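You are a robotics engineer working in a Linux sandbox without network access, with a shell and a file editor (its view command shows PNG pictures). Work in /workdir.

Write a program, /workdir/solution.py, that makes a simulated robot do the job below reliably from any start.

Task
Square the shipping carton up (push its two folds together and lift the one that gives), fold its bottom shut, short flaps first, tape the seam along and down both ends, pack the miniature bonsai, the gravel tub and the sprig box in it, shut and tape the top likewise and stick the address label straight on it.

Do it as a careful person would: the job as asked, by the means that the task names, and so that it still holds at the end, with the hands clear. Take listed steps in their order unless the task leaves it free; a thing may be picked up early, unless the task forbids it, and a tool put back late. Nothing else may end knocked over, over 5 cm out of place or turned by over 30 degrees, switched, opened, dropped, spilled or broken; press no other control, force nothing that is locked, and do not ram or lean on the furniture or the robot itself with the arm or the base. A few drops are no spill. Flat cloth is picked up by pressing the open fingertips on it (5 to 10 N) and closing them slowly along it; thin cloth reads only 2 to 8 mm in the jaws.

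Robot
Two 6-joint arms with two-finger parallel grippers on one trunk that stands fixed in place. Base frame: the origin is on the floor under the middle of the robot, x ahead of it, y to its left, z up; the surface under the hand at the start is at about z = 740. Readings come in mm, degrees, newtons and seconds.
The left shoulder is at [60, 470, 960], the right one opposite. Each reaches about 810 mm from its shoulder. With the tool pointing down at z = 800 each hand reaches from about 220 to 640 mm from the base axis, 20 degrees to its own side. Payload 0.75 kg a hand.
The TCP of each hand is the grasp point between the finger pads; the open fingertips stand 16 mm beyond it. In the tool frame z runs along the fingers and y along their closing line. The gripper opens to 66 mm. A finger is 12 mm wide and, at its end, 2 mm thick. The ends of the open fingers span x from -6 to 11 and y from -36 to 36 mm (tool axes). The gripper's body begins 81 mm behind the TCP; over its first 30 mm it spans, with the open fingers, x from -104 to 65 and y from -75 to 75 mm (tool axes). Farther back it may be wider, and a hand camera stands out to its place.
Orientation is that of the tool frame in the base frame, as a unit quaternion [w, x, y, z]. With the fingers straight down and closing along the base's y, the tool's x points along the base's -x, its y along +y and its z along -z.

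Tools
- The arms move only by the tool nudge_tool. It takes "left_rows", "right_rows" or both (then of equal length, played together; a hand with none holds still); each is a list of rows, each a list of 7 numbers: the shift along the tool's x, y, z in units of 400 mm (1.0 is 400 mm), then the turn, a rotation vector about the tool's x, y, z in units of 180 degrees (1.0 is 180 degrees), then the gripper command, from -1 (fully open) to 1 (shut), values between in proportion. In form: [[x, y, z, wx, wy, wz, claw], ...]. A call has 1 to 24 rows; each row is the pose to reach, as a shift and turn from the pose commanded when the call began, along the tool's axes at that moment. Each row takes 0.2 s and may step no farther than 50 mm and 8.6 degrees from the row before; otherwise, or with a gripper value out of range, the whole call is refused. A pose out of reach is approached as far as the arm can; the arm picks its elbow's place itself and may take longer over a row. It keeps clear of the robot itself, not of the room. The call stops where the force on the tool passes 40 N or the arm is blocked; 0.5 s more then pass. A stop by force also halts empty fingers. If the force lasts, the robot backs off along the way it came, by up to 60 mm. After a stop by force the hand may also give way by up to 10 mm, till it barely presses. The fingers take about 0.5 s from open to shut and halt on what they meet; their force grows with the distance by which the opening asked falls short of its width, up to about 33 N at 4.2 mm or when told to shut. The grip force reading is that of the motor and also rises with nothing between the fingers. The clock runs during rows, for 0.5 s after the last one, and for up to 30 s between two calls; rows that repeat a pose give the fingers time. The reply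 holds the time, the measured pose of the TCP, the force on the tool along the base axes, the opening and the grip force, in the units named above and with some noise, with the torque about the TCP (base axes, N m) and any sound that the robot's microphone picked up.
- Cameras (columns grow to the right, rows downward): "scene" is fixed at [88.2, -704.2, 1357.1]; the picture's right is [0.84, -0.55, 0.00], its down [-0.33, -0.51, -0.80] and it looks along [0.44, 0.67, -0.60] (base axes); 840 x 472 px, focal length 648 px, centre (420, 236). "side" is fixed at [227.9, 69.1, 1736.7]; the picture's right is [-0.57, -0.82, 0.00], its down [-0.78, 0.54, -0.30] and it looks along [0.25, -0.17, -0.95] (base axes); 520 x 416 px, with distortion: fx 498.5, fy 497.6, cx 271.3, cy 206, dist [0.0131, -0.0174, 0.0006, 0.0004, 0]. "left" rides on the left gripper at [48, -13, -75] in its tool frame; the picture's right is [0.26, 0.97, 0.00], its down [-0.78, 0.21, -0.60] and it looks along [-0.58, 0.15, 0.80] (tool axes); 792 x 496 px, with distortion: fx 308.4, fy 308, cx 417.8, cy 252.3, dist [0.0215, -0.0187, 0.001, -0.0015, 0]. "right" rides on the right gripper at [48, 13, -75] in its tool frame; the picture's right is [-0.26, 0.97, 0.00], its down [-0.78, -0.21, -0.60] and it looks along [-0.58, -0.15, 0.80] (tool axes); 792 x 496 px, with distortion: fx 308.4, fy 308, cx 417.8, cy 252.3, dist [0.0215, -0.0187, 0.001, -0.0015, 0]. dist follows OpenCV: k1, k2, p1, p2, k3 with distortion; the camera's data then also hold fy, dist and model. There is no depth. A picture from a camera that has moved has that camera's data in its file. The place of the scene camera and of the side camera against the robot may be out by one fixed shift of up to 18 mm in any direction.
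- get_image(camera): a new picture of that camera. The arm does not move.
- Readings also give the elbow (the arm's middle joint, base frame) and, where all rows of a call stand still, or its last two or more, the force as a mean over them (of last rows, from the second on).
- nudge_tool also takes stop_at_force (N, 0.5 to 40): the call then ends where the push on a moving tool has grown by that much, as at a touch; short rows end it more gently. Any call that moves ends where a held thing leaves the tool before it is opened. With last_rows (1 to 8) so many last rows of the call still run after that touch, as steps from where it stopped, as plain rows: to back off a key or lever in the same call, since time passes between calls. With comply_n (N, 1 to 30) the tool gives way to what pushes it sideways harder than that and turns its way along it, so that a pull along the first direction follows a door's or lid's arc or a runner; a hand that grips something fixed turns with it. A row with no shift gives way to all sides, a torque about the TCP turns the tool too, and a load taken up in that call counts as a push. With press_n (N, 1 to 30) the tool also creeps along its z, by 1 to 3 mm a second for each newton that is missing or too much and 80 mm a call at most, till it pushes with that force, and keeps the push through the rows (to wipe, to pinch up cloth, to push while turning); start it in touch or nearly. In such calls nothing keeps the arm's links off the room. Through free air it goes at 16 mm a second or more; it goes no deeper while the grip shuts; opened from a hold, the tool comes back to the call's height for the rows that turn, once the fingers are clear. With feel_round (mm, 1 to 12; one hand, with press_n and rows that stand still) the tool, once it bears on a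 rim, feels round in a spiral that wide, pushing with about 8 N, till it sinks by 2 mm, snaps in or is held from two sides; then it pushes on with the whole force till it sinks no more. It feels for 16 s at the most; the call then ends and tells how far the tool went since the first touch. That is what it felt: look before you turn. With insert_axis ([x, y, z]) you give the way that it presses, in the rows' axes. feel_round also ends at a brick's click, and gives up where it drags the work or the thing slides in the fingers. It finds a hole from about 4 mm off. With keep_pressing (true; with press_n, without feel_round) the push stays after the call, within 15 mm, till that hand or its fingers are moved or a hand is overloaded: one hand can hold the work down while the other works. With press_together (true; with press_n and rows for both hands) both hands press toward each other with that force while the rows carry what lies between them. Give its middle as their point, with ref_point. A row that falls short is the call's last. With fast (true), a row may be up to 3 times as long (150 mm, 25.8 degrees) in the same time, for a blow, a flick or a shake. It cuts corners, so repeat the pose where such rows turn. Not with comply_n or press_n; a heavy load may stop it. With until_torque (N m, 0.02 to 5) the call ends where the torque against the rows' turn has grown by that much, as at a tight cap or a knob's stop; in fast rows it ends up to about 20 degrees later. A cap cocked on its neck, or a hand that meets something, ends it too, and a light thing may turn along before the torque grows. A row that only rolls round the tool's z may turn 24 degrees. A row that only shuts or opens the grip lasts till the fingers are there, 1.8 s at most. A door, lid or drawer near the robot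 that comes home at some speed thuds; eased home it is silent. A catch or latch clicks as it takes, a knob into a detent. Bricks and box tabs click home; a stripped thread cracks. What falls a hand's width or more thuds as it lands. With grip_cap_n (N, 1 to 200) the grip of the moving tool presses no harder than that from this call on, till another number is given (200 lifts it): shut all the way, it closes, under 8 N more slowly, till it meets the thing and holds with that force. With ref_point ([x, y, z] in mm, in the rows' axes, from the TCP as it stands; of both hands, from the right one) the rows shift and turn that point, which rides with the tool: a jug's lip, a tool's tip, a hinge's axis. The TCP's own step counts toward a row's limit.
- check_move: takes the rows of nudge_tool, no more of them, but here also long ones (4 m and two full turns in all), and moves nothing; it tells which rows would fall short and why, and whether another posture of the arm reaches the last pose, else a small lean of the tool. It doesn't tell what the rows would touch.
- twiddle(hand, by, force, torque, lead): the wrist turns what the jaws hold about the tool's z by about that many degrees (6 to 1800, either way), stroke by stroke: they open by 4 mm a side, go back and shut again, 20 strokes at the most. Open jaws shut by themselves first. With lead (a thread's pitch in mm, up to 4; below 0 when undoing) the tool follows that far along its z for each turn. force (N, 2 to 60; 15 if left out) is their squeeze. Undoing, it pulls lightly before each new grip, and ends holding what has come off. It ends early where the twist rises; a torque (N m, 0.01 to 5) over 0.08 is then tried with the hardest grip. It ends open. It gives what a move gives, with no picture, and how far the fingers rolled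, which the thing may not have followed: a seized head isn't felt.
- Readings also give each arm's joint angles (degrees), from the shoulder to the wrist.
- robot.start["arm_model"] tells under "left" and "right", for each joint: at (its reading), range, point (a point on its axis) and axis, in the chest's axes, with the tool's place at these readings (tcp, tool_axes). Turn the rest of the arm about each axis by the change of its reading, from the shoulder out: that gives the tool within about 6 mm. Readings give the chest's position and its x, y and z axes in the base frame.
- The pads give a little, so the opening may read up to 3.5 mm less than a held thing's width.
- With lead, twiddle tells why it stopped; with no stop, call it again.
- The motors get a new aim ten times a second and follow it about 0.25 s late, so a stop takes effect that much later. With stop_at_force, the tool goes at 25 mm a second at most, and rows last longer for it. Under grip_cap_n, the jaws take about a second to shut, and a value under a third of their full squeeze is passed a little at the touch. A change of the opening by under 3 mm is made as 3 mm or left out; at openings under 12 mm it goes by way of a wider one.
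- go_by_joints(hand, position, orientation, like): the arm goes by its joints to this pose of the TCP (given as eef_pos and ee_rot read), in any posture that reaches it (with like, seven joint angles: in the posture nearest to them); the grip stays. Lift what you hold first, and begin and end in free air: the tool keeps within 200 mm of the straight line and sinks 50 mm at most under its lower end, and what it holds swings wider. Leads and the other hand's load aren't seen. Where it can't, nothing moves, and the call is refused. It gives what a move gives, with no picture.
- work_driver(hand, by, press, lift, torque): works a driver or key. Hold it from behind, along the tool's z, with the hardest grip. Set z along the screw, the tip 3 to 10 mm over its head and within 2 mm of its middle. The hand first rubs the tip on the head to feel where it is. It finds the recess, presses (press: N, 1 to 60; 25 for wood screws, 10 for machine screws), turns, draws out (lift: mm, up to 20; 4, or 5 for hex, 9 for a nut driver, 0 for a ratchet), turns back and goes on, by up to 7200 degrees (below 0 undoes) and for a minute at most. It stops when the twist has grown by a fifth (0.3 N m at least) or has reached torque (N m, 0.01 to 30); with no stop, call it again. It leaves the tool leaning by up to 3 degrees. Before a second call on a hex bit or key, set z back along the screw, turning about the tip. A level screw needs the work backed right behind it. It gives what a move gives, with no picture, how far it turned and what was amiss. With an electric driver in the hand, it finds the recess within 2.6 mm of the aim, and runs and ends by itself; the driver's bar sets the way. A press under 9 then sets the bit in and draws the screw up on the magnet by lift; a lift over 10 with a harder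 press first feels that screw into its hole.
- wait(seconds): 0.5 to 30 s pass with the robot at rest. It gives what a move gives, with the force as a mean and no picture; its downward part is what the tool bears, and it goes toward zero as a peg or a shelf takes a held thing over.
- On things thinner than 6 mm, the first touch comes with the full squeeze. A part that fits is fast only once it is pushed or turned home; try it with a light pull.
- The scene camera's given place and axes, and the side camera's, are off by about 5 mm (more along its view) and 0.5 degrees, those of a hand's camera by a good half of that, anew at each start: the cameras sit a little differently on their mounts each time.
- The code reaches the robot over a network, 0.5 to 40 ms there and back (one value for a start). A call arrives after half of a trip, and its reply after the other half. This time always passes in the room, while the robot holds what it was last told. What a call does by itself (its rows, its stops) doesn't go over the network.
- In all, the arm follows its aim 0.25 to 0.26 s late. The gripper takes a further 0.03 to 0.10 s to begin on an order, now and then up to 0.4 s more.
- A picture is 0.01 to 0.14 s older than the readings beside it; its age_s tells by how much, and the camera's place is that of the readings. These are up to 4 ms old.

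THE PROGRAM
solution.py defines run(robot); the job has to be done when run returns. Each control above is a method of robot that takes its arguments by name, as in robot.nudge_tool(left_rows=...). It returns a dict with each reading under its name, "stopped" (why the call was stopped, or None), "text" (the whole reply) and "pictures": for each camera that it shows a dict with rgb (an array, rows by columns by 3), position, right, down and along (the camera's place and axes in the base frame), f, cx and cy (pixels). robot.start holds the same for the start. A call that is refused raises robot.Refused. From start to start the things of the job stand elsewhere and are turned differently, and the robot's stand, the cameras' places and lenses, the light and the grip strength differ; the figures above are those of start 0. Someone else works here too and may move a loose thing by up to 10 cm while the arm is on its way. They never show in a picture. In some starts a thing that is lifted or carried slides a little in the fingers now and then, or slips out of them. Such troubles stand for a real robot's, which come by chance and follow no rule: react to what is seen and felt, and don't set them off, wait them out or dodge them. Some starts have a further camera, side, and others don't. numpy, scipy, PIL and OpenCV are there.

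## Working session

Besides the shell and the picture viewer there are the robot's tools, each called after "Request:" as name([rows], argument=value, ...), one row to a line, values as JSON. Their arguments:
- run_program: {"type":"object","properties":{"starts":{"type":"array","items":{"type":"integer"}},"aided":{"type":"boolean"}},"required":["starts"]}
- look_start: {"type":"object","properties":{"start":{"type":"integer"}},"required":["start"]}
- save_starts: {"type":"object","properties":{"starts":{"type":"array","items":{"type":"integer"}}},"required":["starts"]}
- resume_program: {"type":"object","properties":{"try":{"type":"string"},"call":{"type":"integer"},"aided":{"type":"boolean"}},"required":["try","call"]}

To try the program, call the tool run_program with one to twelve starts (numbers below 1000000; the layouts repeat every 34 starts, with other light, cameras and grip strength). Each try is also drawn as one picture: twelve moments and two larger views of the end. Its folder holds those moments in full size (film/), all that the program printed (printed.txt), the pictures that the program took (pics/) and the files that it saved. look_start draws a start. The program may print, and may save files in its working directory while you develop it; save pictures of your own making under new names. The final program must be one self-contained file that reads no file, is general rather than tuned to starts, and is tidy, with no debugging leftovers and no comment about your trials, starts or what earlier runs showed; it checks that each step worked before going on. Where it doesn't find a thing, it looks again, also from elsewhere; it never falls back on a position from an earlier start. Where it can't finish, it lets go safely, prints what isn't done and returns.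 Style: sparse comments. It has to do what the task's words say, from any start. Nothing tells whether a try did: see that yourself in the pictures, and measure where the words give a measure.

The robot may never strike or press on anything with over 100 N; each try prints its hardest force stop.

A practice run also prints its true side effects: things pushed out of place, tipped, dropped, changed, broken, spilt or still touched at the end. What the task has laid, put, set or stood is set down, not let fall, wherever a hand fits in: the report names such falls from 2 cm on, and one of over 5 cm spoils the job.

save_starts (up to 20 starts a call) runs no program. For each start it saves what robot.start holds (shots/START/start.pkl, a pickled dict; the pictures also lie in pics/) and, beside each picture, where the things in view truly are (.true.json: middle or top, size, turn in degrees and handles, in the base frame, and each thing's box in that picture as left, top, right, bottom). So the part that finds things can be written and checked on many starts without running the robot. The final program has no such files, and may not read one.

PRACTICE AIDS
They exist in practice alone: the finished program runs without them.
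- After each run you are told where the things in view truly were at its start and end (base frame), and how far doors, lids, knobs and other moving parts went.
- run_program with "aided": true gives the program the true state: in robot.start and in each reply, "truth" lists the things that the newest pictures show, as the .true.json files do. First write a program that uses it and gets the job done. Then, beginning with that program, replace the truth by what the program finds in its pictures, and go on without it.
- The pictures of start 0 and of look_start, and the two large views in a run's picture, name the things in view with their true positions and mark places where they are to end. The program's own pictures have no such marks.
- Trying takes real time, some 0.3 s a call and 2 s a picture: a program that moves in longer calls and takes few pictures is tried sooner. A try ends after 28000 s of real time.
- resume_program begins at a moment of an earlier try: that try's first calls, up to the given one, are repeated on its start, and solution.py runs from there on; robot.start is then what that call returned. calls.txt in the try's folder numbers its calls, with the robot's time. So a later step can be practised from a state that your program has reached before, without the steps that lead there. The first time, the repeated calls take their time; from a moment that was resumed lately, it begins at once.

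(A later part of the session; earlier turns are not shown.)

```bash
cd /workdir && ls && ls runs | tail -30 && wc -c src/* && cat dev/hook.py && cat bd bf && free -m
```

```text
__pycache__
bak
bd
bf
bx
dev
dr
last
mk
mo
out
pics
runs
shots
solution.py
src
start0
tmp
126_start208
126_start209
126_start210
126_start211
126_start212
126_start213
127_start210
127_start213
127_start214
127_start215
127_start216
127_start217
127_start218
127_start219
127_start220
127_start221
127_start222
127_start223
132_start215
132_start224
132_start225
132_start226
132_start227
132_start228
132_start229
132_start230
132_start231
132_start232
132_start233
132_start234
  6859 src/a_kin.py
 12730 src/b_rig.py
 18478 src/c_see.py
 14760 src/d_find.py
  5161 src/e_plan.py
 12244 src/f_clear.py
  8325 src/g_flaps.py
  9238 src/h_square.py
 13947 src/i_tape.py
  3064 src/j_turn.py
  5590 src/k_pack.py
  4343 src/l_label.py
  4238 src/y_run.py
118977 total

# ---- dev hooks ----
import sys,pickle,io,base64,traceback
class Log:
    def __init__(s,robot): s.r=robot; s.start=dict(robot.start,pictures={h:dict(position=[0,0,0],right=[1,0,0],down=[0,1,0],along=[0,0,1]) for h in HANDS}) if STATE else robot.start; s.Refused=robot.Refused; s.log=[('start',{},robot.start)]; s.truth={}; s.take(robot.start)
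    def take(s,r):
        if 'truth' in r: s.now={t['name'].replace('shipping carton ','').replace('shipping ',''):t for t in r['truth']}; s.truth.update(s.now)
    def __getattr__(s,n):
        def f(**kw):
            r=getattr(s.r,n)(**kw); s.take(r); s.log.append((n,kw,dict(r,pictures={c:dict(p,rgb=cv2.imencode('.jpg',p['rgb'],[1,96])[1]) for c,p in r.get('pictures',{}).items()}))); return r
        return f
    now={}
class Pk(pickle.Pickler):
    def persistent_id(s,o):
        if isinstance(o,type) and o.__module__==Rig.__module__: return o.__name__
        if isinstance(o,Log): return 'ROBOT'
class Un(pickle.Unpickler):
    def persistent_load(s,n): return globals()[n]
SNAP={}; ROBOT=None; RIG=None
def ncall(): return OFFSET+len(ROBOT.log)-1
def fmt(x):
    if isinstance(x,Carton): return '<%.0f,%.0f,%.1f s%.1f%s %s>'%(x.x,x.y,x.head,x.shear,'L'*x.lying+'B'*x.closed_below,fmt(np.array([x.left,x.right,x.front,x.back])))
    if isinstance(x,dict): return ' '.join(f'{k}={fmt(v)}' for k,v in x.items())
    if isinstance(x,(np.ndarray,list,tuple)): return ','.join(fmt(v) for v in x)
    if isinstance(x,(float,np.floating)): return ('%.1f'%x).replace('-0.0','0').replace('.0','') if abs(x)<20 else '%.0f'%x
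    return str(x)
def DBG(*a): print(ncall(),*map(fmt,a))
def DBG_TRACE(): print(*[l.strip().split(', ')[-1][3:]+':'+l.split('line ')[1].split(',')[0] for l in traceback.format_exc().split('\n') if l.strip().startswith('File')][1:])
def TRUE(name='carton'):
    T=ROBOT.now
    if name!='carton':
        t=next((t for n,t in T.items() if name in n and 'feeder' not in n),None); return '|T '+(fmt(t['centre'])+' y%.0f t%s'%(t['yaw'],t.get('tilt')) if t else '-')
    c=T.get('carton'); k=T.get('back wall'); o='|T '
    if c: o+=fmt((np.array(c['centre'][:2])+k['centre'][:2])/2 if k and c['centre'][2]>760 else c['centre'][:2])+' y%.0f t%s '%(c['yaw'],c['tilt'])
    return o+' '.join(''.join(w[0] if w!='back' else 'k' for w in n.split()[:2])+'%.0f'%T[n]['now'] for n in sorted(T) if 'now' in T[n] and abs(T[n]['now'])>=1 and n not in('back wall','right wall') and('wall' in n or 'flap' in n) and not(n.split()[1]=='bottom' and 'left top flap' in T and RIG.carton and RIG.carton.closed_below))
def MISS(*hands): return ' '.join(h[0]+':'+fmt(RIG[h].miss) for h in hands or HANDS)
def DBG_SKIP(rig,number):
    global RIG; RIG=rig
    if number<FIRST: return True
    if number==FIRST and STATE:
        vars(rig).update(vars(Un(io.BytesIO(base64.b64decode(STATE))).load()))
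        for arm in rig.arms.values(): arm.margin=0.
        if vars(rig).pop("gun_out",0): rig.astray.add("tape gun")
    f=io.BytesIO(); Pk(f).dump(rig); SNAP[number]=(ncall(),f.getvalue())
    if number>LAST: raise SystemExit
    print(f'== {number} {STEPS[number][0]} #{ncall()}')
real_run=run
def run(robot):
    global ROBOT
    old=sys.stdout; sys.stdout=open('out.txt','w'); ROBOT=Log(robot)
    try:
        real_run(ROBOT); f=io.BytesIO(); Pk(f).dump(RIG); SNAP.setdefault(len(STEPS),(ncall(),f.getvalue()))
    except SystemExit: pass
    except Exception: print(traceback.format_exc(limit=-3))
    finally:
        n,kw,r=ROBOT.log[0]; ROBOT.log[0]=(n,kw,dict(r,pictures={c:dict(p,rgb=cv2.imencode('.jpg',p['rgb'],[1,96])[1]) for c,p in r.get('pictures',{}).items()}))
        pickle.dump(ROBOT.log,open('log.pkl','wb')); pickle.dump(SNAP,open('state.pkl','wb')); print('end',ncall(),ROBOT.log[-1][2].get('t')); sys.stdout.close(); sys.stdout=old
def DBG_LOOK(*a,cam='scene',of=None,inside=None): ROBOT.get_image(camera=cam); DBG(*a,MISS(),INSIDE(inside) if inside else TRUE(of or 'carton'))
def INSIDE(name):
    T=ROBOT.truth; t=next((t for n,t in T.items() if name in n and 'feeder' not in n),None); c,k=T['carton'],T['back wall']; mid=(np.array(c['centre'])+k['centre'])/2; d=RIG.carton.head+wrap(c['yaw']-RIG.carton.head,180)
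    return '|uvz '+fmt((np.array(t['centre'])-mid)@rz(d))+' y%.0f t%s'%(wrap(t['yaw']-d,90),t.get('tilt'))+('' if any(name in n for n in ROBOT.now) else ' OLD')
#!/usr/bin/env python3
# bd [last step] [run first-step]   builds the dev solution
import sys,glob,pickle,base64,os
os.chdir('/workdir'); a=sys.argv[1:]; last=int(a[0]) if a else 99; st=''; off=first=0
if len(a)>1:
    d=sorted(glob.glob(f'runs/{a[1]}*'))[0]; first=int(a[2]); off,raw=pickle.load(open(d+'/state.pkl','rb'))[first]; st=base64.b64encode(raw).decode(); print('resume',os.path.basename(d),'call',off)
src=''.join(open(x).read() for x in sorted(glob.glob('src/[a-y]_*.py')))+f'\nSTATE={st!r}; OFFSET={off}; FIRST={first}; LAST={last}\n'+open('dev/hook.py').read()
compile(src,'solution.py','exec'); open('solution.py','w').write(src)
#!/usr/bin/env python3
# bf [out]   builds the final solution: no debug hooks, one statement a line, wrapped at 120 columns
import ast,glob,io,os,re,sys,textwrap,tokenize,keyword
os.chdir('/workdir'); W=120
raw=''.join(open(x).read() for x in sorted(glob.glob('src/[a-y]_*.py')))
raw=re.sub(r'^#: (.*)$',lambda m:f'SECTION({m[1]!r})',raw,flags=re.M)
def is_dbg(n): return isinstance(n,ast.Call) and isinstance(n.func,ast.Name) and n.func.id.startswith('DBG')
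class Strip(ast.NodeTransformer):
    def visit_Expr(s,n): return None if is_dbg(n.value) else n
    def visit_If(s,n):
        if is_dbg(n.test): return None
        s.generic_visit(n); return n if n.body else None
tree=Strip().visit(ast.parse(raw))
def tokens(s):
    out=[]; depth=0; start=None
    for t in tokenize.generate_tokens(io.StringIO('('+s+')').readline):
        a,b=t.start[1]-1,t.end[1]-1
        if t.type==tokenize.FSTRING_START: depth+=1; start=a if depth==1 else start
        elif t.type==tokenize.FSTRING_END:
            depth-=1
            if not depth: out.append((s[start:b],start,b))
        elif not depth and t.string.strip(): out.append((t.string,a,b))
    return out[1:-1]
def pairs(T):
    st=[]; out=[]
    for i,t in enumerate(T):
        if t[0] in('(','[','{'): st.append(i)
        elif t[0] in(')',']','}'): j=st.pop(); out.append((j,i,len(st)))
    return out
def dump(s):
    for pre,post in(('',''),('',' pass'),('if 0: pass\n',' pass'),('try: pass\n',' pass')):
        try: return ast.dump(ast.parse(pre+s+post))
        except SyntaxError: pass
def unparen(s):
    want=dump(s)
    if want is None: return s
    again=True
    while again:
        again=False; T=tokens(s)
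        for i,j,d in pairs(T):
            if T[i][0]!='(': continue
            inner=T[i+1:j]; top=[t[0] for t in level0(inner)]
            if ',' in top and(d or T[0][0] not in('return',) and not is_multi_assign(s) or inner[-1][0]==','): continue
            if 'and' in top and 'or' in(T[i-1][0],*(t[0] for t in T[j+1:j+2])): continue
            t=s[:T[i][1]]+s[T[i][2]:T[j][1]]+s[T[j][2]:]
            if dump(t)==want: s=t; again=True; break
    return s
def is_multi_assign(s):
    try: n=ast.parse(s).body[0]
    except SyntaxError: return False
    return isinstance(n,ast.Assign) and isinstance(n.targets[0],ast.Tuple)
def level0(T):
    d=0
    for i,t in enumerate(T):
        if t[0] in(')',']','}'): d-=1
        elif t[0] in('(','[','{'): d+=1
        elif not d: yield(*t,i)
def cuts(s):
    """Best places to cut a bracket's body: (positions, kind)."""
    T=tokens(s); found={}; lam=tgt=False; comp=False
    for w,a,b,i in level0(T):
        binary=i and(T[i-1][0] in(')',']','}') or re.match(r'[\w\'"]',T[i-1][0]) and not keyword.iskeyword(T[i-1][0]) or T[i-1][0] in('None','True','False'))
        if w=='lambda': lam=True
        elif w==':' and lam: lam=False
        elif w=='for': tgt=comp=True; found.setdefault(9,[]).append(a)
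        elif w=='in' and tgt: tgt=False
        elif w=='if' and comp: found.setdefault(9,[]).append(a)
        elif w==',' and not lam and not tgt and b<len(s): found.setdefault(8,[]).append(b)
        elif w in('if','else'): found.setdefault(7,[]).append(a)
        elif w=='or': found.setdefault(6,[]).append(a)
        elif w=='and': found.setdefault(5,[]).append(a)
        elif w in('<','>','<=','>=','==','!='): found.setdefault(4,[]).append(a)
        elif w in('&','|'): found.setdefault(3,[]).append(a)
        elif w in('+','-') and binary: found.setdefault(2,[]).append(a)
        elif w in('*','/','@') and binary: found.setdefault(1,[]).append(a)
    found={k:[a for a in v if a] for k,v in found.items() if any(v)}
    return (found[max(found)],max(found)) if found else([],0)
def body(s,ind):
    if ind+len(s)<=W: return [' '*ind+s]
    at,kind=cuts(s); options=[]
    if at:
        pieces=[s[a:b].strip() for a,b in zip([0]+at,at+[len(s)])]
        if kind==8 and max(map(len,pieces))<32 or kind<=2:
            packed=[pieces[0]]
            for p in pieces[1:]:
                if ind+len(packed[-1])+1+len(p)<=W: packed[-1]+=' '+p
                else: packed.append(p)
            pieces=packed
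        options.append([l for p in pieces for l in(bracket(p,ind) if len(pieces)==1 else body(p,ind))])
        if kind>=5 or len(options[0])==len(pieces): return options[0]
    options.append(bracket(s,ind))
    return min(options,key=badness)
def badness(lines): return len(lines)+50*sum(len(l)>W for l in lines)
def bracket(s,ind):
    T=tokens(s); options=[]
    for i,j,d in pairs(T):
        if d or j==i+1: continue
        head,inner,tail=s[:T[i][2]],s[T[i][2]:T[j][1]],s[T[j][1]:]
        if len(inner)<20: continue
        lines=[' '*ind+head,*body(inner,ind+4),*([' '*ind+tail] if ind+len(tail)<=W else bracket(tail[1:],ind)[:0] or [' '*ind+tail])]
        options.append((badness(lines)-len(inner)/1000,lines))
    return min(options)[1] if options else [' '*ind+s]
def statement(s,ind):
    s=unparen(s)
    if ind+len(s)<=W: return [' '*ind+s]
    T=tokens(s); top=list(level0(T)); options=[bracket(s,ind)]; end=len(s)-s.endswith(':'); start=None
    if T[0][0] in('return','if','elif','while'): start=T[0][2]
    elif T[0][0]=='for': start=next(t[2] for t in top if t[0]=='in')
    elif T[0][0] not in('def','class','with'): start=max((t[2] for t in top if t[0] in('=','+=','-=','*=','&=')),default=None)
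    if start and cuts(s[start:end].strip())[0]:
        lines=[' '*ind+s[:start]+' (',*body(s[start:end].strip(),ind+4),' '*ind+')'+s[end:]]
        options.insert(0 if cuts(s[start:end].strip())[1]>=4 else 1,lines)
    return min(options,key=badness)
def is_doc(n): return isinstance(n,ast.Expr) and isinstance(n.value,ast.Constant) and isinstance(n.value.value,str)
def is_section(n): return isinstance(n,ast.Expr) and isinstance(n.value,ast.Call) and getattr(n.value.func,'id','')=='SECTION'
DEFS=(ast.FunctionDef,ast.ClassDef); U=ast.unparse
def block(nodes,ind):
    out=[]; prev=None
    for n in nodes:
        imp=lambda x:isinstance(x,(ast.Import,ast.ImportFrom))
        if prev is None: gap=0
        elif is_section(prev): gap=2 if isinstance(n,DEFS) else 1
        elif isinstance(n,DEFS) or isinstance(prev,DEFS) or is_section(n): gap=1 if ind else 2
        elif not ind and(is_doc(prev) or imp(prev) and n.lineno>prev.end_lineno+1): gap=1
        else: gap=int(is_doc(prev) and isinstance(n,ast.Assign) and ind==4 and n.col_offset==4 and n.targets[0].__class__ is ast.Tuple and U(n.targets[0]).isupper())
        out+=['']*gap+node(n,ind); prev=n
    return out
def node(n,ind):
    pad=' '*ind; sub=lambda b:block(b,ind+4)
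    if is_section(n): return ['# '+n.value.args[0].value]
    if is_doc(n):
        text=n.value.value
        if ind+len(text)+6<=W: return [f'{pad}"""{text}"""']
        return textwrap.wrap('"""'+text,W,initial_indent=pad,subsequent_indent=pad)+[pad+'"""']
    if isinstance(n,ast.FunctionDef): return [pad+'@'+U(d) for d in n.decorator_list]+statement(f'def {n.name}({U(n.args)}):',ind)+sub(n.body)
    if isinstance(n,ast.ClassDef): return [pad+f'class {n.name}'+(f'({", ".join(map(U,n.bases))})' if n.bases else '')+':']+sub(n.body)
    if isinstance(n,ast.If):
        out=statement(f'if {U(n.test)}:',ind)+sub(n.body)
        while len(n.orelse)==1 and isinstance(n.orelse[0],ast.If) and n.orelse[0].col_offset==n.col_offset: n=n.orelse[0]; out+=statement(f'elif {U(n.test)}:',ind)+sub(n.body)
        return out+([pad+'else:']+sub(n.orelse) if n.orelse else [])
    if isinstance(n,(ast.For,ast.While,ast.With)):
        import copy; m=copy.copy(n); m.body=[ast.Pass()]; m.orelse=[]
        return statement(U(m).split('\n')[0],ind)+sub(n.body)+([pad+'else:']+sub(n.orelse) if getattr(n,'orelse',0) else [])
    if isinstance(n,ast.Try):
        out=[pad+'try:']+sub(n.body)
        for h in n.handlers: out+=[pad+'except '+U(h.type)+(f' as {h.name}' if h.name else '')+':']+sub(h.body)
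        return out+([pad+'else:']+sub(n.orelse) if n.orelse else [])+([pad+'finally:']+sub(n.finalbody) if n.finalbody else [])
    return statement(U(n),ind)
text='\n'.join(block(tree.body,0))+'\n'
tree.body=[n for n in tree.body if not is_section(n)]; new=ast.parse(text)
def flat(t):
    for n in ast.walk(t):
        if is_doc(n): n.value.value=' '.join(n.value.value.split())
    return ast.dump(t)
assert flat(new)==flat(tree),'formatting changed the program'
assert not re.search(r'DBG|TRUE\(|MISS\(|INSIDE|truth|\bopen\(',text)
loads=[n.id for n in ast.walk(new) if isinstance(n,ast.Name) and isinstance(n.ctx,ast.Load)]+[n.attr for n in ast.walk(new) if isinstance(n,ast.Attribute) and isinstance(n.ctx,ast.Load)]
for n in ast.walk(new):
    if isinstance(n,DEFS) and n.name not in loads and not n.name.startswith('__') and n.name!='run': print('unused',n.name)
    if isinstance(n,ast.alias) and(n.asname or n.name) not in loads: print('unused import',n.name)
    if isinstance(n,ast.Attribute) and isinstance(n.ctx,ast.Store) and n.attr not in loads: print('unused attribute',n.attr)
    if isinstance(n,(ast.FunctionDef,ast.Module)):
        used={m.id for m in ast.walk(n) if isinstance(m,ast.Name) and isinstance(m.ctx,ast.Load)}
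        for name in {m.id for m in ast.walk(n) if isinstance(m,ast.Name) and isinstance(m.ctx,ast.Store)}-used-{'_'}: print('unused in',getattr(n,'name','module'),name)
        for a in n.args.args if hasattr(n,'args') else():
            if a.arg not in used|{'_','self'}: print('unused argument',n.name,a.arg)
for k,l in enumerate(text.split('\n')):
    if len(l)>W: print('long',k+1,len(l),l.strip()[:60])
open(sys.argv[1] if sys.argv[1:] else 'solution.py','w').write(text); print(text.count('\n'),'lines',len(text),'bytes')
               total        used        free      shared  buff/cache   available
Mem:            3984         299        3751          13         115        3685
Swap:              0           0           0
```

```bash
cd /workdir && cat src/y_run.py src/d_find.py
```

```text
#: The job
def taping_place(rig):
    carrying=[cage_move(hand,start=rig.carton) for hand in HANDS] if rig.carton.front>70 else[carry_move(rig.carton)]
    later=LABEL_MOVES if rig.carton.closed_below else[cage_move(hand,goal=UPRIGHT) for hand in HANDS]
    return station(rig,[*carrying,HOLD_MOVE,*STROKE_MOVES,*later],rig.carton.but(x=380,y=-175,head=-50,shear=90),range(345,466,15),range(-210,-104,15),range(-65,-34,5))
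def fold_flaps(rig):
    """Folds the short flaps in, then the long ones, and brings the carton to where it is taped."""
    if rig.carton.back<BENT:
        if not rig.carton.closed_below and abs(rig.carton.shear-90)>8: square(rig)
        within_reach(rig,FLAP_MOVES,packing_place if rig.carton.closed_below else shear_bench); fold_short_flaps(rig); crease(rig,'back')
        rig['right'].hold(None); rig.withdraw(right=UP*60+rig.carton.d*25); rest(rig,'right'); expect(rig,rig.carton.but(right=85)); track(rig)
    if rig.carton.front<BENT: crease(rig,'front',taping_place(rig))
def tape(rig):
    fold_flaps(rig); within_reach(rig,(HOLD_MOVE,*STROKE_MOVES),taping_place); hold_shut(rig)
    if not can_make(rig,STROKE_MOVES,least=-7): raise Trouble('the carton has slid out of reach')
    take_gun(rig); lay_tape(rig)
def finish(rig):
    for hand in HANDS: rest(rig,hand)
def let_go(rig):
    """Frees the hands from the carton, draws them clear and puts back what they hold."""
    top=max(origin[2]+(centres+halves)[:,2].max() for name,(origin,_,centres,halves) in rig.things.items() if name!='leaflet')
    for hand,arm in rig.arms.items():
        arm.exert(); arm.goal=None
        if arm.held=='carton': arm.hold(None)
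    for hand in HANDS:
        with suppress(Trouble): rig[hand].held or rig.grip([hand],max(rig[hand].gap,46))
    for shift in(lambda arm:UP*12-arm.pose[1][:,2]*45*(not arm.held),lambda arm:UP*np.clip(top+70-arm.pose[0][2],0,250)):
        for hand,arm in rig.arms.items():
            with suppress(Trouble): rig.withdraw(**{hand:shift(arm)})
    for hand,arm in rig.arms.items():
        with suppress(Trouble):
            if KIND.get(arm.held) in ITEMS: put_back(rig,hand)
            if arm.held=='tape gun': put_gun(rig)
            rest(rig,hand)
def recover(rig):
    """After a failed step: clears the hands, then looks at the carton and for whatever has slipped out."""
    let_go(rig)
    if any(KIND.get(arm.held) in ITEMS for arm in rig.arms.values()): raise Trouble('an item could not be put back')
    if rig.carton is None: return
    review(rig)
    rig.things={name:thing for name,thing in rig.things.items() if KIND.get(name) not in rig.astray}
    for name in FIRST_SEEN:
        if known_as(rig,name) or name in rig.packed or name in(KIND.get(arm.held) for arm in rig.arms.values()): continue
        if name in ITEMS and rig.carton.closed_below and is_packed(rig,name): rig.packed.append(name)
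        else: find(rig,name)
    if 'tape gun' in rig.astray and not rig['right'].held: right_gun(rig); rest(rig,'right')
    for name in set(items_out(rig))&set(ROLLED): stand_item(rig,name)
STEPS=(('find the things',survey),('make room for the carton',make_room),('open the carton',open_tube),('stand it up',stand_up),('square it',square),
 ('fold the bottom flaps',fold_flaps),('tape the bottom',tape),('put the tape gun back',put_gun),('turn the carton over',turn_over),('spread the top flaps',splay),
 *((f'pack the {item}',partial(pack,item=item)) for item in ITEMS),('fold the top flaps',fold_flaps),('tape the top',tape),('put the tape gun back again',put_gun),('stick the label on',stick_label),('move the hands clear',finish))
ATTEMPTS=6
def run(robot):
    rig=Rig(robot)
    for number,(name,step) in enumerate(STEPS):
        if DBG_SKIP(rig,number): continue
        for arm in rig.arms.values(): arm.margin=0.
        for attempt in range(ATTEMPTS):
            try:
                if attempt: recover(rig)
                step(rig); break
            except Exception as trouble: print(f'Trouble in the step "{name}": {trouble}'); DBG_TRACE()
        else:
            with suppress(Exception): let_go(rig)
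            print('Not done:',', '.join(name for name,_ in STEPS[number:-1])); return
    print('The carton is packed, taped and labelled.')

#: Finding things
def calibrate(rig,views,carton,reaches=(70,40,20,10,5,4)):
    """Learns the joints' offsets and the cameras' errors from many views of the flat carton."""
    share={'scene':slice(3,9),'left':slice(9,27),'right':slice(27,45)}; guess=np.r_[carton.x,carton.y,carton.head,np.zeros(42)]
    spread=[40,40,10,12,12,12,.5,.5,.5,*[.7,.25,.25,3,2,3,2.5,2.5,2,.25,.25,.25,3,3,1.5,.2,.2,.01]*2]
    x=np.r_[guess[:3],rig.scene_error,rig['left'].error,rig['right'].error]
    def state(x):
        for view in views: view.place(x[share[view.name]])
        return carton.but(x=x[0],y=x[1],head=x[2])
    for reach in reaches:
        parts=state(x).parts(); seen=[edges(view,parts,reach,9.) for view in views]
        def errors(x):
            points=corners(state(x).parts())
            return np.concatenate([((view.pixels(weights@points)-uv)*normal).sum(1) for view,(weights,uv,normal,_) in zip(views,seen)])
        x,left,_=solve(errors,x,guess,spread,max(1.2,reach/3))
    rig.scene_error=x[share['scene']]
    for hand,arm in rig.arms.items(): arm.error=x[share[hand]]; arm.goal=None
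    return state(x),(np.abs(left)<1.5).sum()/sum(s[3] for s in seen)
def disc(x,y,z,r): return np.array([p for p in patch(x-r,x+r,y-r,y+r,z,7) if np.hypot(p[0]-x,p[1]-y)<=r])

class Thing:
    """How a thing looks: its parts, coloured marks to search for, the headings to try and its bounds."""
    def __init__(self,parts,marks,heads,*bounds): self.parts,self.marks,self.heads,self.bounds=parts,marks,heads,bounds

THINGS={
 'leaflet':Thing([('white',slab(np.array([-211,-96,0.]),*np.array([[422,0,0],[0,145.5,265],[0,2,0]])))],
    [('white',np.array([(x,145*t-96,265*t) for x in range(-200,201,20) for t in(.02,.3,.6,.95)])),('table',patch(-200,200,-112,-112,0,20))],range(-130,-49,5),((-212,-97,0),(212,97,90)),((-212,-49,0),(212,97,180)),((-212,0,0),(212,97,267))),
 'tape gun':Thing([('red',bar(-152.5,-23.6,-16.8,29,10.7,15,5)),('card',drum(37.2,10.1,4.5,53.5,54.1,n=36)),('red',drum(37.2,10.1,53.5,55.2,36,n=36))],
    [('red',patch(-148,-28,-24,-10,42,7)),('red',disc(36,10,54,28))],range(-180,180,6),((-154,-30,0),(0,-5,45)),((-20,-25,0),(93,42,56)),((2,-50,0),(70,65,56)),((70,-63,0),(156,0,58))),
 'overturned gun':Thing(placed([('red',bar(-152.5,-23.6,16.8,26,10.7,15,5)),('card',drum(37.2,-10.1,2,51,54.1,n=36)),('solid',np.array([[(x,y,z) for x,y in((-40,-18),(72,-19),(147,52),(147,57),(-40,42))] for z in(53,55)],float))],0,ry(-2.7)),
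    [('red',patch(-148,-45,10,24,39,6)),('card',np.c_[37+45*cos(np.arange(205,340,5)),-10+45*sin(np.arange(205,340,5)),np.full(27,50)]),('solid',patch(-30,90,10,38,54,14))],range(-180,180,6),((-154,5,0),(0,30,45)),((-40,-65,0),(156,63,58))),
 'label':Thing([('white',brick((-38.3,-58,75.4),(38.3,58,75.9))),('',brick((-60,-33,0),(60,85,74)))],
    [('white',patch(-35,35,-54,54,75)),('solid',patch(-50,50,-25,75,36,20)),('dark',np.vstack([patch(x,x,-20,75,72,5) for x in(-50,50)]))],range(-140,-39,5),((-60,-33,0),(60,85,77)),((-39,-58,68),(39,0,77))),
 'sprig box':Thing([('purple',brick((-45,-25,0),(45,25,35)))],[('purple',patch(-42,42,-22,22,34,7)),('purple',patch(-42,42,-22,22,12,14))],range(-90,90,10),((-45,-25,0),(45,25,35))),
 'gravel tub':Thing([('green',drum(0,0,52,62,26))],[('green',disc(0,0,60,22)),('solid',disc(0,0,12,15))],[0],((-26,-26,0),(26,26,62))),
 'bonsai':Thing([('white',drum(0,0,26.3,28.3,27)),('red',drum(0,0,49,65.4,15.4,25.7)),('red',drum(0,0,65.4,81.8,25.7,15.4))],
    [('red',np.vstack([disc(0,0,z,15) for z in(54,72)])),('solid',disc(0,0,12,20))],[0],((-28,-28,0),(28,28,87)))}
def on_edge(turn,height,top):
    """The tape gun as it may come to stand after a fall."""
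    R=rx(-90)@rz(turn); p=UP*height-R[:,2]*29; marks=[('red',patch(-148,-40,-17,-17,29,4)),('solid',disc(37,10,29,45)[::2])]
    return Thing(placed(THINGS['tape gun'].parts,p,R),placed(marks,p,R),range(-180,180,6),((-155,-30,0),(155,30,top)))
ON_EDGE={'gun on its roll':on_edge(-20.5,50,160),'gun on its roller':on_edge(186.5,45,115)}
def on_side(name,middle,body,marks):
    """A round item as it lies after a fall, with its top toward +x."""
    parts=placed([*THINGS[name].parts,('solid',body)],np.array([-middle,0,26.5]),ry(90))
    return Thing(parts,marks,range(-180,180,10),((-middle,-27,0),(middle,27,54)))
ON_SIDE={
 'sprig box on its side':Thing([('purple',brick((-45,-17.5,0),(45,17.5,50)))],[('purple',patch(-42,42,-14,14,49,7)),('purple',patch(-42,42,-14,14,18,14))],range(-90,90,10),((-45,-18,0),(45,18,50))),
 'gravel tub on its side':on_side('gravel tub',31,drum(0,0,0,52,25),[('green',np.array([(26,24*sin(a),26+24*cos(a)) for a in range(-70,71,5)])),('solid',patch(-26,10,-16,16,30,7))]),
 'bonsai on its side':on_side('bonsai',43,drum(0,0,0,26,21,25),[('red',np.vstack([disc(22,0,z,15) for z in(18,36)])),('solid',patch(-38,-18,-15,15,30,5))])}
THINGS.update(**ON_EDGE,**ON_SIDE)
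ITEMS=('sprig box','gravel tub','bonsai')
GUNS=('tape gun','overturned gun',*ON_EDGE)
WAYS_UP={'tape gun':GUNS,'leaflet':('leaflet',),'label':('label',),**{item:(item,item+' on its side') for item in ITEMS}}
KIND={name:kind for kind,names in WAYS_UP.items() for name in names}
def known_as(rig,kind): return next((name for name in WAYS_UP[kind] if name in rig.things),None)
def items_out(rig): return list(filter(None,(known_as(rig,item) for item in ITEMS)))
FIRST_SEEN=('leaflet','tape gun','label',*ITEMS)
def spot(place,z=0.): return np.array([place[0],place[1],TABLE+z])
def note(rig,name,place):
    thing=THINGS[name]; head=place[2]*(len(thing.heads)>1); rig.places[name]=rig.places[KIND[name]]=np.array([*place[:2],head]); rig.things[name]=block(spot(place),head,*thing.bounds)
def sighting(rig,views,name,near):
    """The share of a thing's outline that is confirmed at its likeliest place, and that place; no share if it is not found."""
    thing=THINGS[name]; low,high=((220,-760),(940,rig.ground[:,1].max()+55)) if near is None else(near[:2]-130,near[:2]+130)
    def fitted(guess,spread): return fit(views,lambda x:placed(thing.parts,spot(x),rz(x[2])),guess,spread,(12,6,4),5.)
    taken=[rig.things[other] for other in('leaflet','label',*GUNS*(name not in GUNS)) if other!=name and other in rig.things]
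    for _ in range(3):
        guess,votes=search(views,thing.marks,low,high,thing.heads,8 if name=='leaflet' else 5,taken); place,share,doubt=fitted(guess,(10,10,8))
        found=doubt[:2].max()<2.5 and share>(.3 if KIND[name]=='bonsai' and votes>.6 else.45 if votes>(0 if KIND[name]=='sprig box' else.25) else.75)
        if found or votes<.25: break
        taken=[*taken,block(spot(guess),0,((-50,-50,0),(50,50,50)))]
    if near is not None:
        again,confirmed,doubt=fitted(near,(3,3,3))
        if confirmed>(share-.05 if found else.6) and doubt[:2].min()<1.5: place,share,found=again,confirmed,True
        place[2]=near[2]+wrap(place[2]-near[2],180 if KIND[name]=='sprig box' else 360)
    if not found and name in WAYS_UP or KIND[name] in ITEMS and rig.carton and not known_as(rig,KIND[name]): DBG('found' if found else 'not found',name,guess,votes*100,place,share*100,doubt,TRUE(KIND[name]))
    return share*found,place
def locate(rig,views,name,near=None):
    """Looks for a thing all over the table, or at and round a known place. Tells whether it was found. What fell may lie any way up."""
    views=[view.past(rig.carton) for view in views]; names=WAYS_UP[KIND[name]] if rig.carton and not known_as(rig,KIND[name]) else[name]
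    (share,place),name=max(((sighting(rig,views,name,near),name) for name in names),key=lambda option:option[0][0])
    if share: note(rig,name,place)
    return share>0
def vantages(rig,hand,target,distances,downs=(85,68,50)):
    """Postures, clear of everything, from which a hand's camera sees the target above its fingertips."""
    sight=frame(np.array([-.32,-.1*SIDE[hand],.95]),np.array([0,1.,0])); Q=[]
    for distance,down,head,roll in product(distances,downs,range(0,360,30),range(0,360,30)):
        R=orient(head,down,roll); q=ik(hand,target-R[:,2]*distance-R@sight.T@rig[hand].lens[0],R@sight.T)
        if q is not None and (q>Q_LOW+12).all() and (q<Q_HIGH-12).all() and q[4]>22 and q[2]>36: Q.append(q)
    return np.array(Q)[rig.clearance(hand,np.array(Q),66)>40] if Q else np.zeros((0,6))
def effort(Q,q): return norm((Q-q)*[2,2,1.5,1,1,.6],axis=-1)
def look_from(rig,hand,q): rig.travel(hand,fk(hand,q),66); return rig.look(hand)
def look_at(rig,hand,target,others=(),distances=(260,340),downs=(85,68,50)):
    """A hand camera's view of the target, from another side than the other views."""
    Q=vantages(rig,hand,target,distances,downs)
    if not len(Q): return []
    p,R=chains(hand,Q)[2:]; rays=unit(p+R@rig[hand].lens[0]-target); apart=np.min([np.full(len(Q),.7),*(norm(rays-unit(view.p-target),axis=1) for view in others)],0)
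    return look_from(rig,hand,Q[(300*apart-effort(Q,rig[hand].q)+60*rays[:,2]).argmax()])
def rest(rig,hand): rig.travel(hand,(np.array([330,-420.*SIDE[hand],1030]),orient(0,80)))
def find(rig,name,hands=HANDS):
    """Looks for a thing where it was, then from other sides and over the rest of the table."""
    near=rig.places.get(name); views=[]
    for k,target in enumerate([near]*2*(near is not None)+[(330,220),(530,200),(400,400),(420,-50),(620,-150),(480,-480),(650,-560)][::-1 if name in GUNS else 1]):
        hand='left' if target[1]>-60 and 'left' in hands else hands[-1]; views=views[-3:]+look_at(rig,hand,spot(target,30),views[-1:])
        if(k or name in rig.things) and locate(rig,views+rig.look('scene'),name,near if k<2 else None): return rig.places[name]
    raise Trouble(f'the {name} was not found')
def expect(rig,carton): rig.carton=carton; rig.things['carton']=carton.block()
def track(rig,hands=HANDS,loose=(),place=25,shear=3):
    """Fits the carton to new pictures. If doubt is left, the given hands look from elsewhere."""
    guess=rig.carton; views=rig.look('scene',*HANDS); hands=[hand for hand in hands if not rig[hand].held]
    for attempt in range(5):
        state,share,doubt=guess.matched(views,loose,place,shear)
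        if share<.7: state,share,doubt=max((state,share,doubt),guess.sought(views,130).matched(views,loose,25,shear),key=lambda result:result[1])
        DBG('track',len(views),state,share*100,doubt,TRUE())
        state=state.settled()
        surprise=hands and attempt<2 and any(abs(getattr(state,name)-getattr(guess,name))>9 for name in loose)
        if share>.6 and not surprise and doubt<(3.5 if not hands else 1.2 if attempt<3 else 2): expect(rig,state); return state
        if not hands: break
        if share>.6: rig.things['carton']=state.block()
        views=views+look_at(rig,hands[attempt%len(hands)],rig.things['carton'][0],views,(280,360))
    raise Trouble('the carton does not look as it should')
def review(rig):
    """Finds out afresh in what state the carton is, trying each that a failed step may have left."""
    last=rig.carton; views=rig.look('scene'); bodies=[last]
    for hand in HANDS*2: views+=look_at(rig,hand,rig.things['carton'][0],views,(330,420)); rest(rig,hand)
    if last.closed_below: pass
    elif rig.turning: bodies.append(Carton(last.x,last.y,last.head-25,closed_below=True))
    elif last.left<10: bodies+=[Carton(last.x,last.y,last.head,*state) for state in((3,True),(22,True),(45,True),(45,False),(75,False),(110,False))]
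    states=[guess.matched(views,shear=8)[0] for guess in(last,*(body.sought(views,200) for body in bodies))]
    state=max(states,key=lambda state:state.support(views)+15*(state is states[0])); state,share,_=state.matched(views,FLAPS[::-1]*(not state.lying)); DBG('review',state,share*100,TRUE())
    if share<.6: raise Trouble('the carton is not in a state that is known')
    expect(rig,state.settled())
def front_edge(views):
    """The table's near edge as the coefficients of x over y."""
    X,Y=np.meshgrid(np.arange(170,420,4.),np.arange(-400,451,20.)); points=np.dstack([X,Y,X*0+TABLE]); votes=0
    for view in views:
        colours=view.sample(view.colours,view.pixels(points)); votes=votes+view.shows(points)*(2*colour_is('table',colours)+colour_is('card',colours)-1)
    rise=cv2.filter2D(np.clip(votes,-1,1),-1,np.r_[-np.ones(8),0,np.ones(8)][None]); rows=rise.max(1)>10; x,y=X[0,rise.argmax(1)][rows],Y[rows,0]
    if len(x)<5: raise Trouble("the table's edge was not seen")
    lines=[(slope,np.median(x-slope*y)) for slope in np.arange(-.3,.3,.01)]
    return np.array(min(lines,key=lambda line:np.median(np.abs(np.polyval(line,y)-x))))
def safe_ground(views):
    """Points on the left half of the table that lie well within its edges."""
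    X,Y=np.meshgrid(np.arange(180,640,10.),np.arange(-100,600,10.)); points=np.dstack([X,Y,X*0+TABLE])
    votes,known=np.sum([view.votes('table',points) for view in views],0); seen=cv2.morphologyEx(np.uint8(votes>.2-.4*known),cv2.MORPH_OPEN,np.ones((3,3)))
    border=max(cv2.findContours(seen,cv2.RETR_EXTERNAL,cv2.CHAIN_APPROX_SIMPLE)[0],key=cv2.contourArea)
    return points[(cv2.erode(cv2.fillConvexPoly(seen*0,cv2.convexHull(border),1),np.ones((9,9)))>0)&(X>255)&(X<560)&(Y<480)]
def survey(rig):
    """Calibrates the arms on the flat carton and finds everything else."""
    views=rig.look('scene',*HANDS); flat=Carton(0,0,0,2,True)
    rig.things={'unseen':block(UP*TABLE,0,((590,-530,0),(850,170,270)),((250,-600,0),(750,600,90)))}
    for hand in HANDS: rest(rig,hand)
    views+=rig.look('scene'); scene=views[-1]
    for hand in HANDS[::-1]:
        views+=look_at(rig,hand,spot((430,-30-100*SIDE[hand])),distances=(400,460))
        (flat.x,flat.y,flat.head),votes=search(views,flat.marks(),(280,-340),(640,120),range(-130,-29,5),8); rest(rig,hand)
        if votes>.5: break
    if votes<.3: raise Trouble('the flat carton was not found')
    views=[scene]
    for hand in HANDS:
        Q=np.vstack([vantages(rig,hand,flat.at(u,v,10),(250,340)) for u,v in((-30,-70),(-30,70),(75,0),(180,-70),(180,70))]); chosen=[Q[effort(Q,rig[hand].q).argmin()]]
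        Q=Q[(np.abs(Q[:,3])<75)&(np.abs(Q[:,5]-chosen[0][5])<130)]
        for _ in range(7): chosen.append(Q[np.min([effort(Q,q) for q in chosen],0).argmax()])
        while chosen: views+=look_from(rig,hand,chosen.pop(effort(np.array(chosen),rig[hand].q).argmin()))
        rest(rig,hand)
    flat,share=calibrate(rig,views,flat); DBG('share',share*100,flat,TRUE())
    if share<.68: raise Trouble('the views of the flat carton do not agree')
    for hand,place in(('right',(480,-480)),('left',(330,200)),('left',(540,200)),('left',(380,380))): views+=look_at(rig,hand,spot(place),distances=(330,400))
    rig.edge=front_edge(views); rig.ground=safe_ground(views)
    for name in FIRST_SEEN:
        if not locate(rig,views,name): find(rig,name)
    expect(rig,flat); del rig.things['unseen']; DBG(rig.places,rig.edge*[100,1])
```

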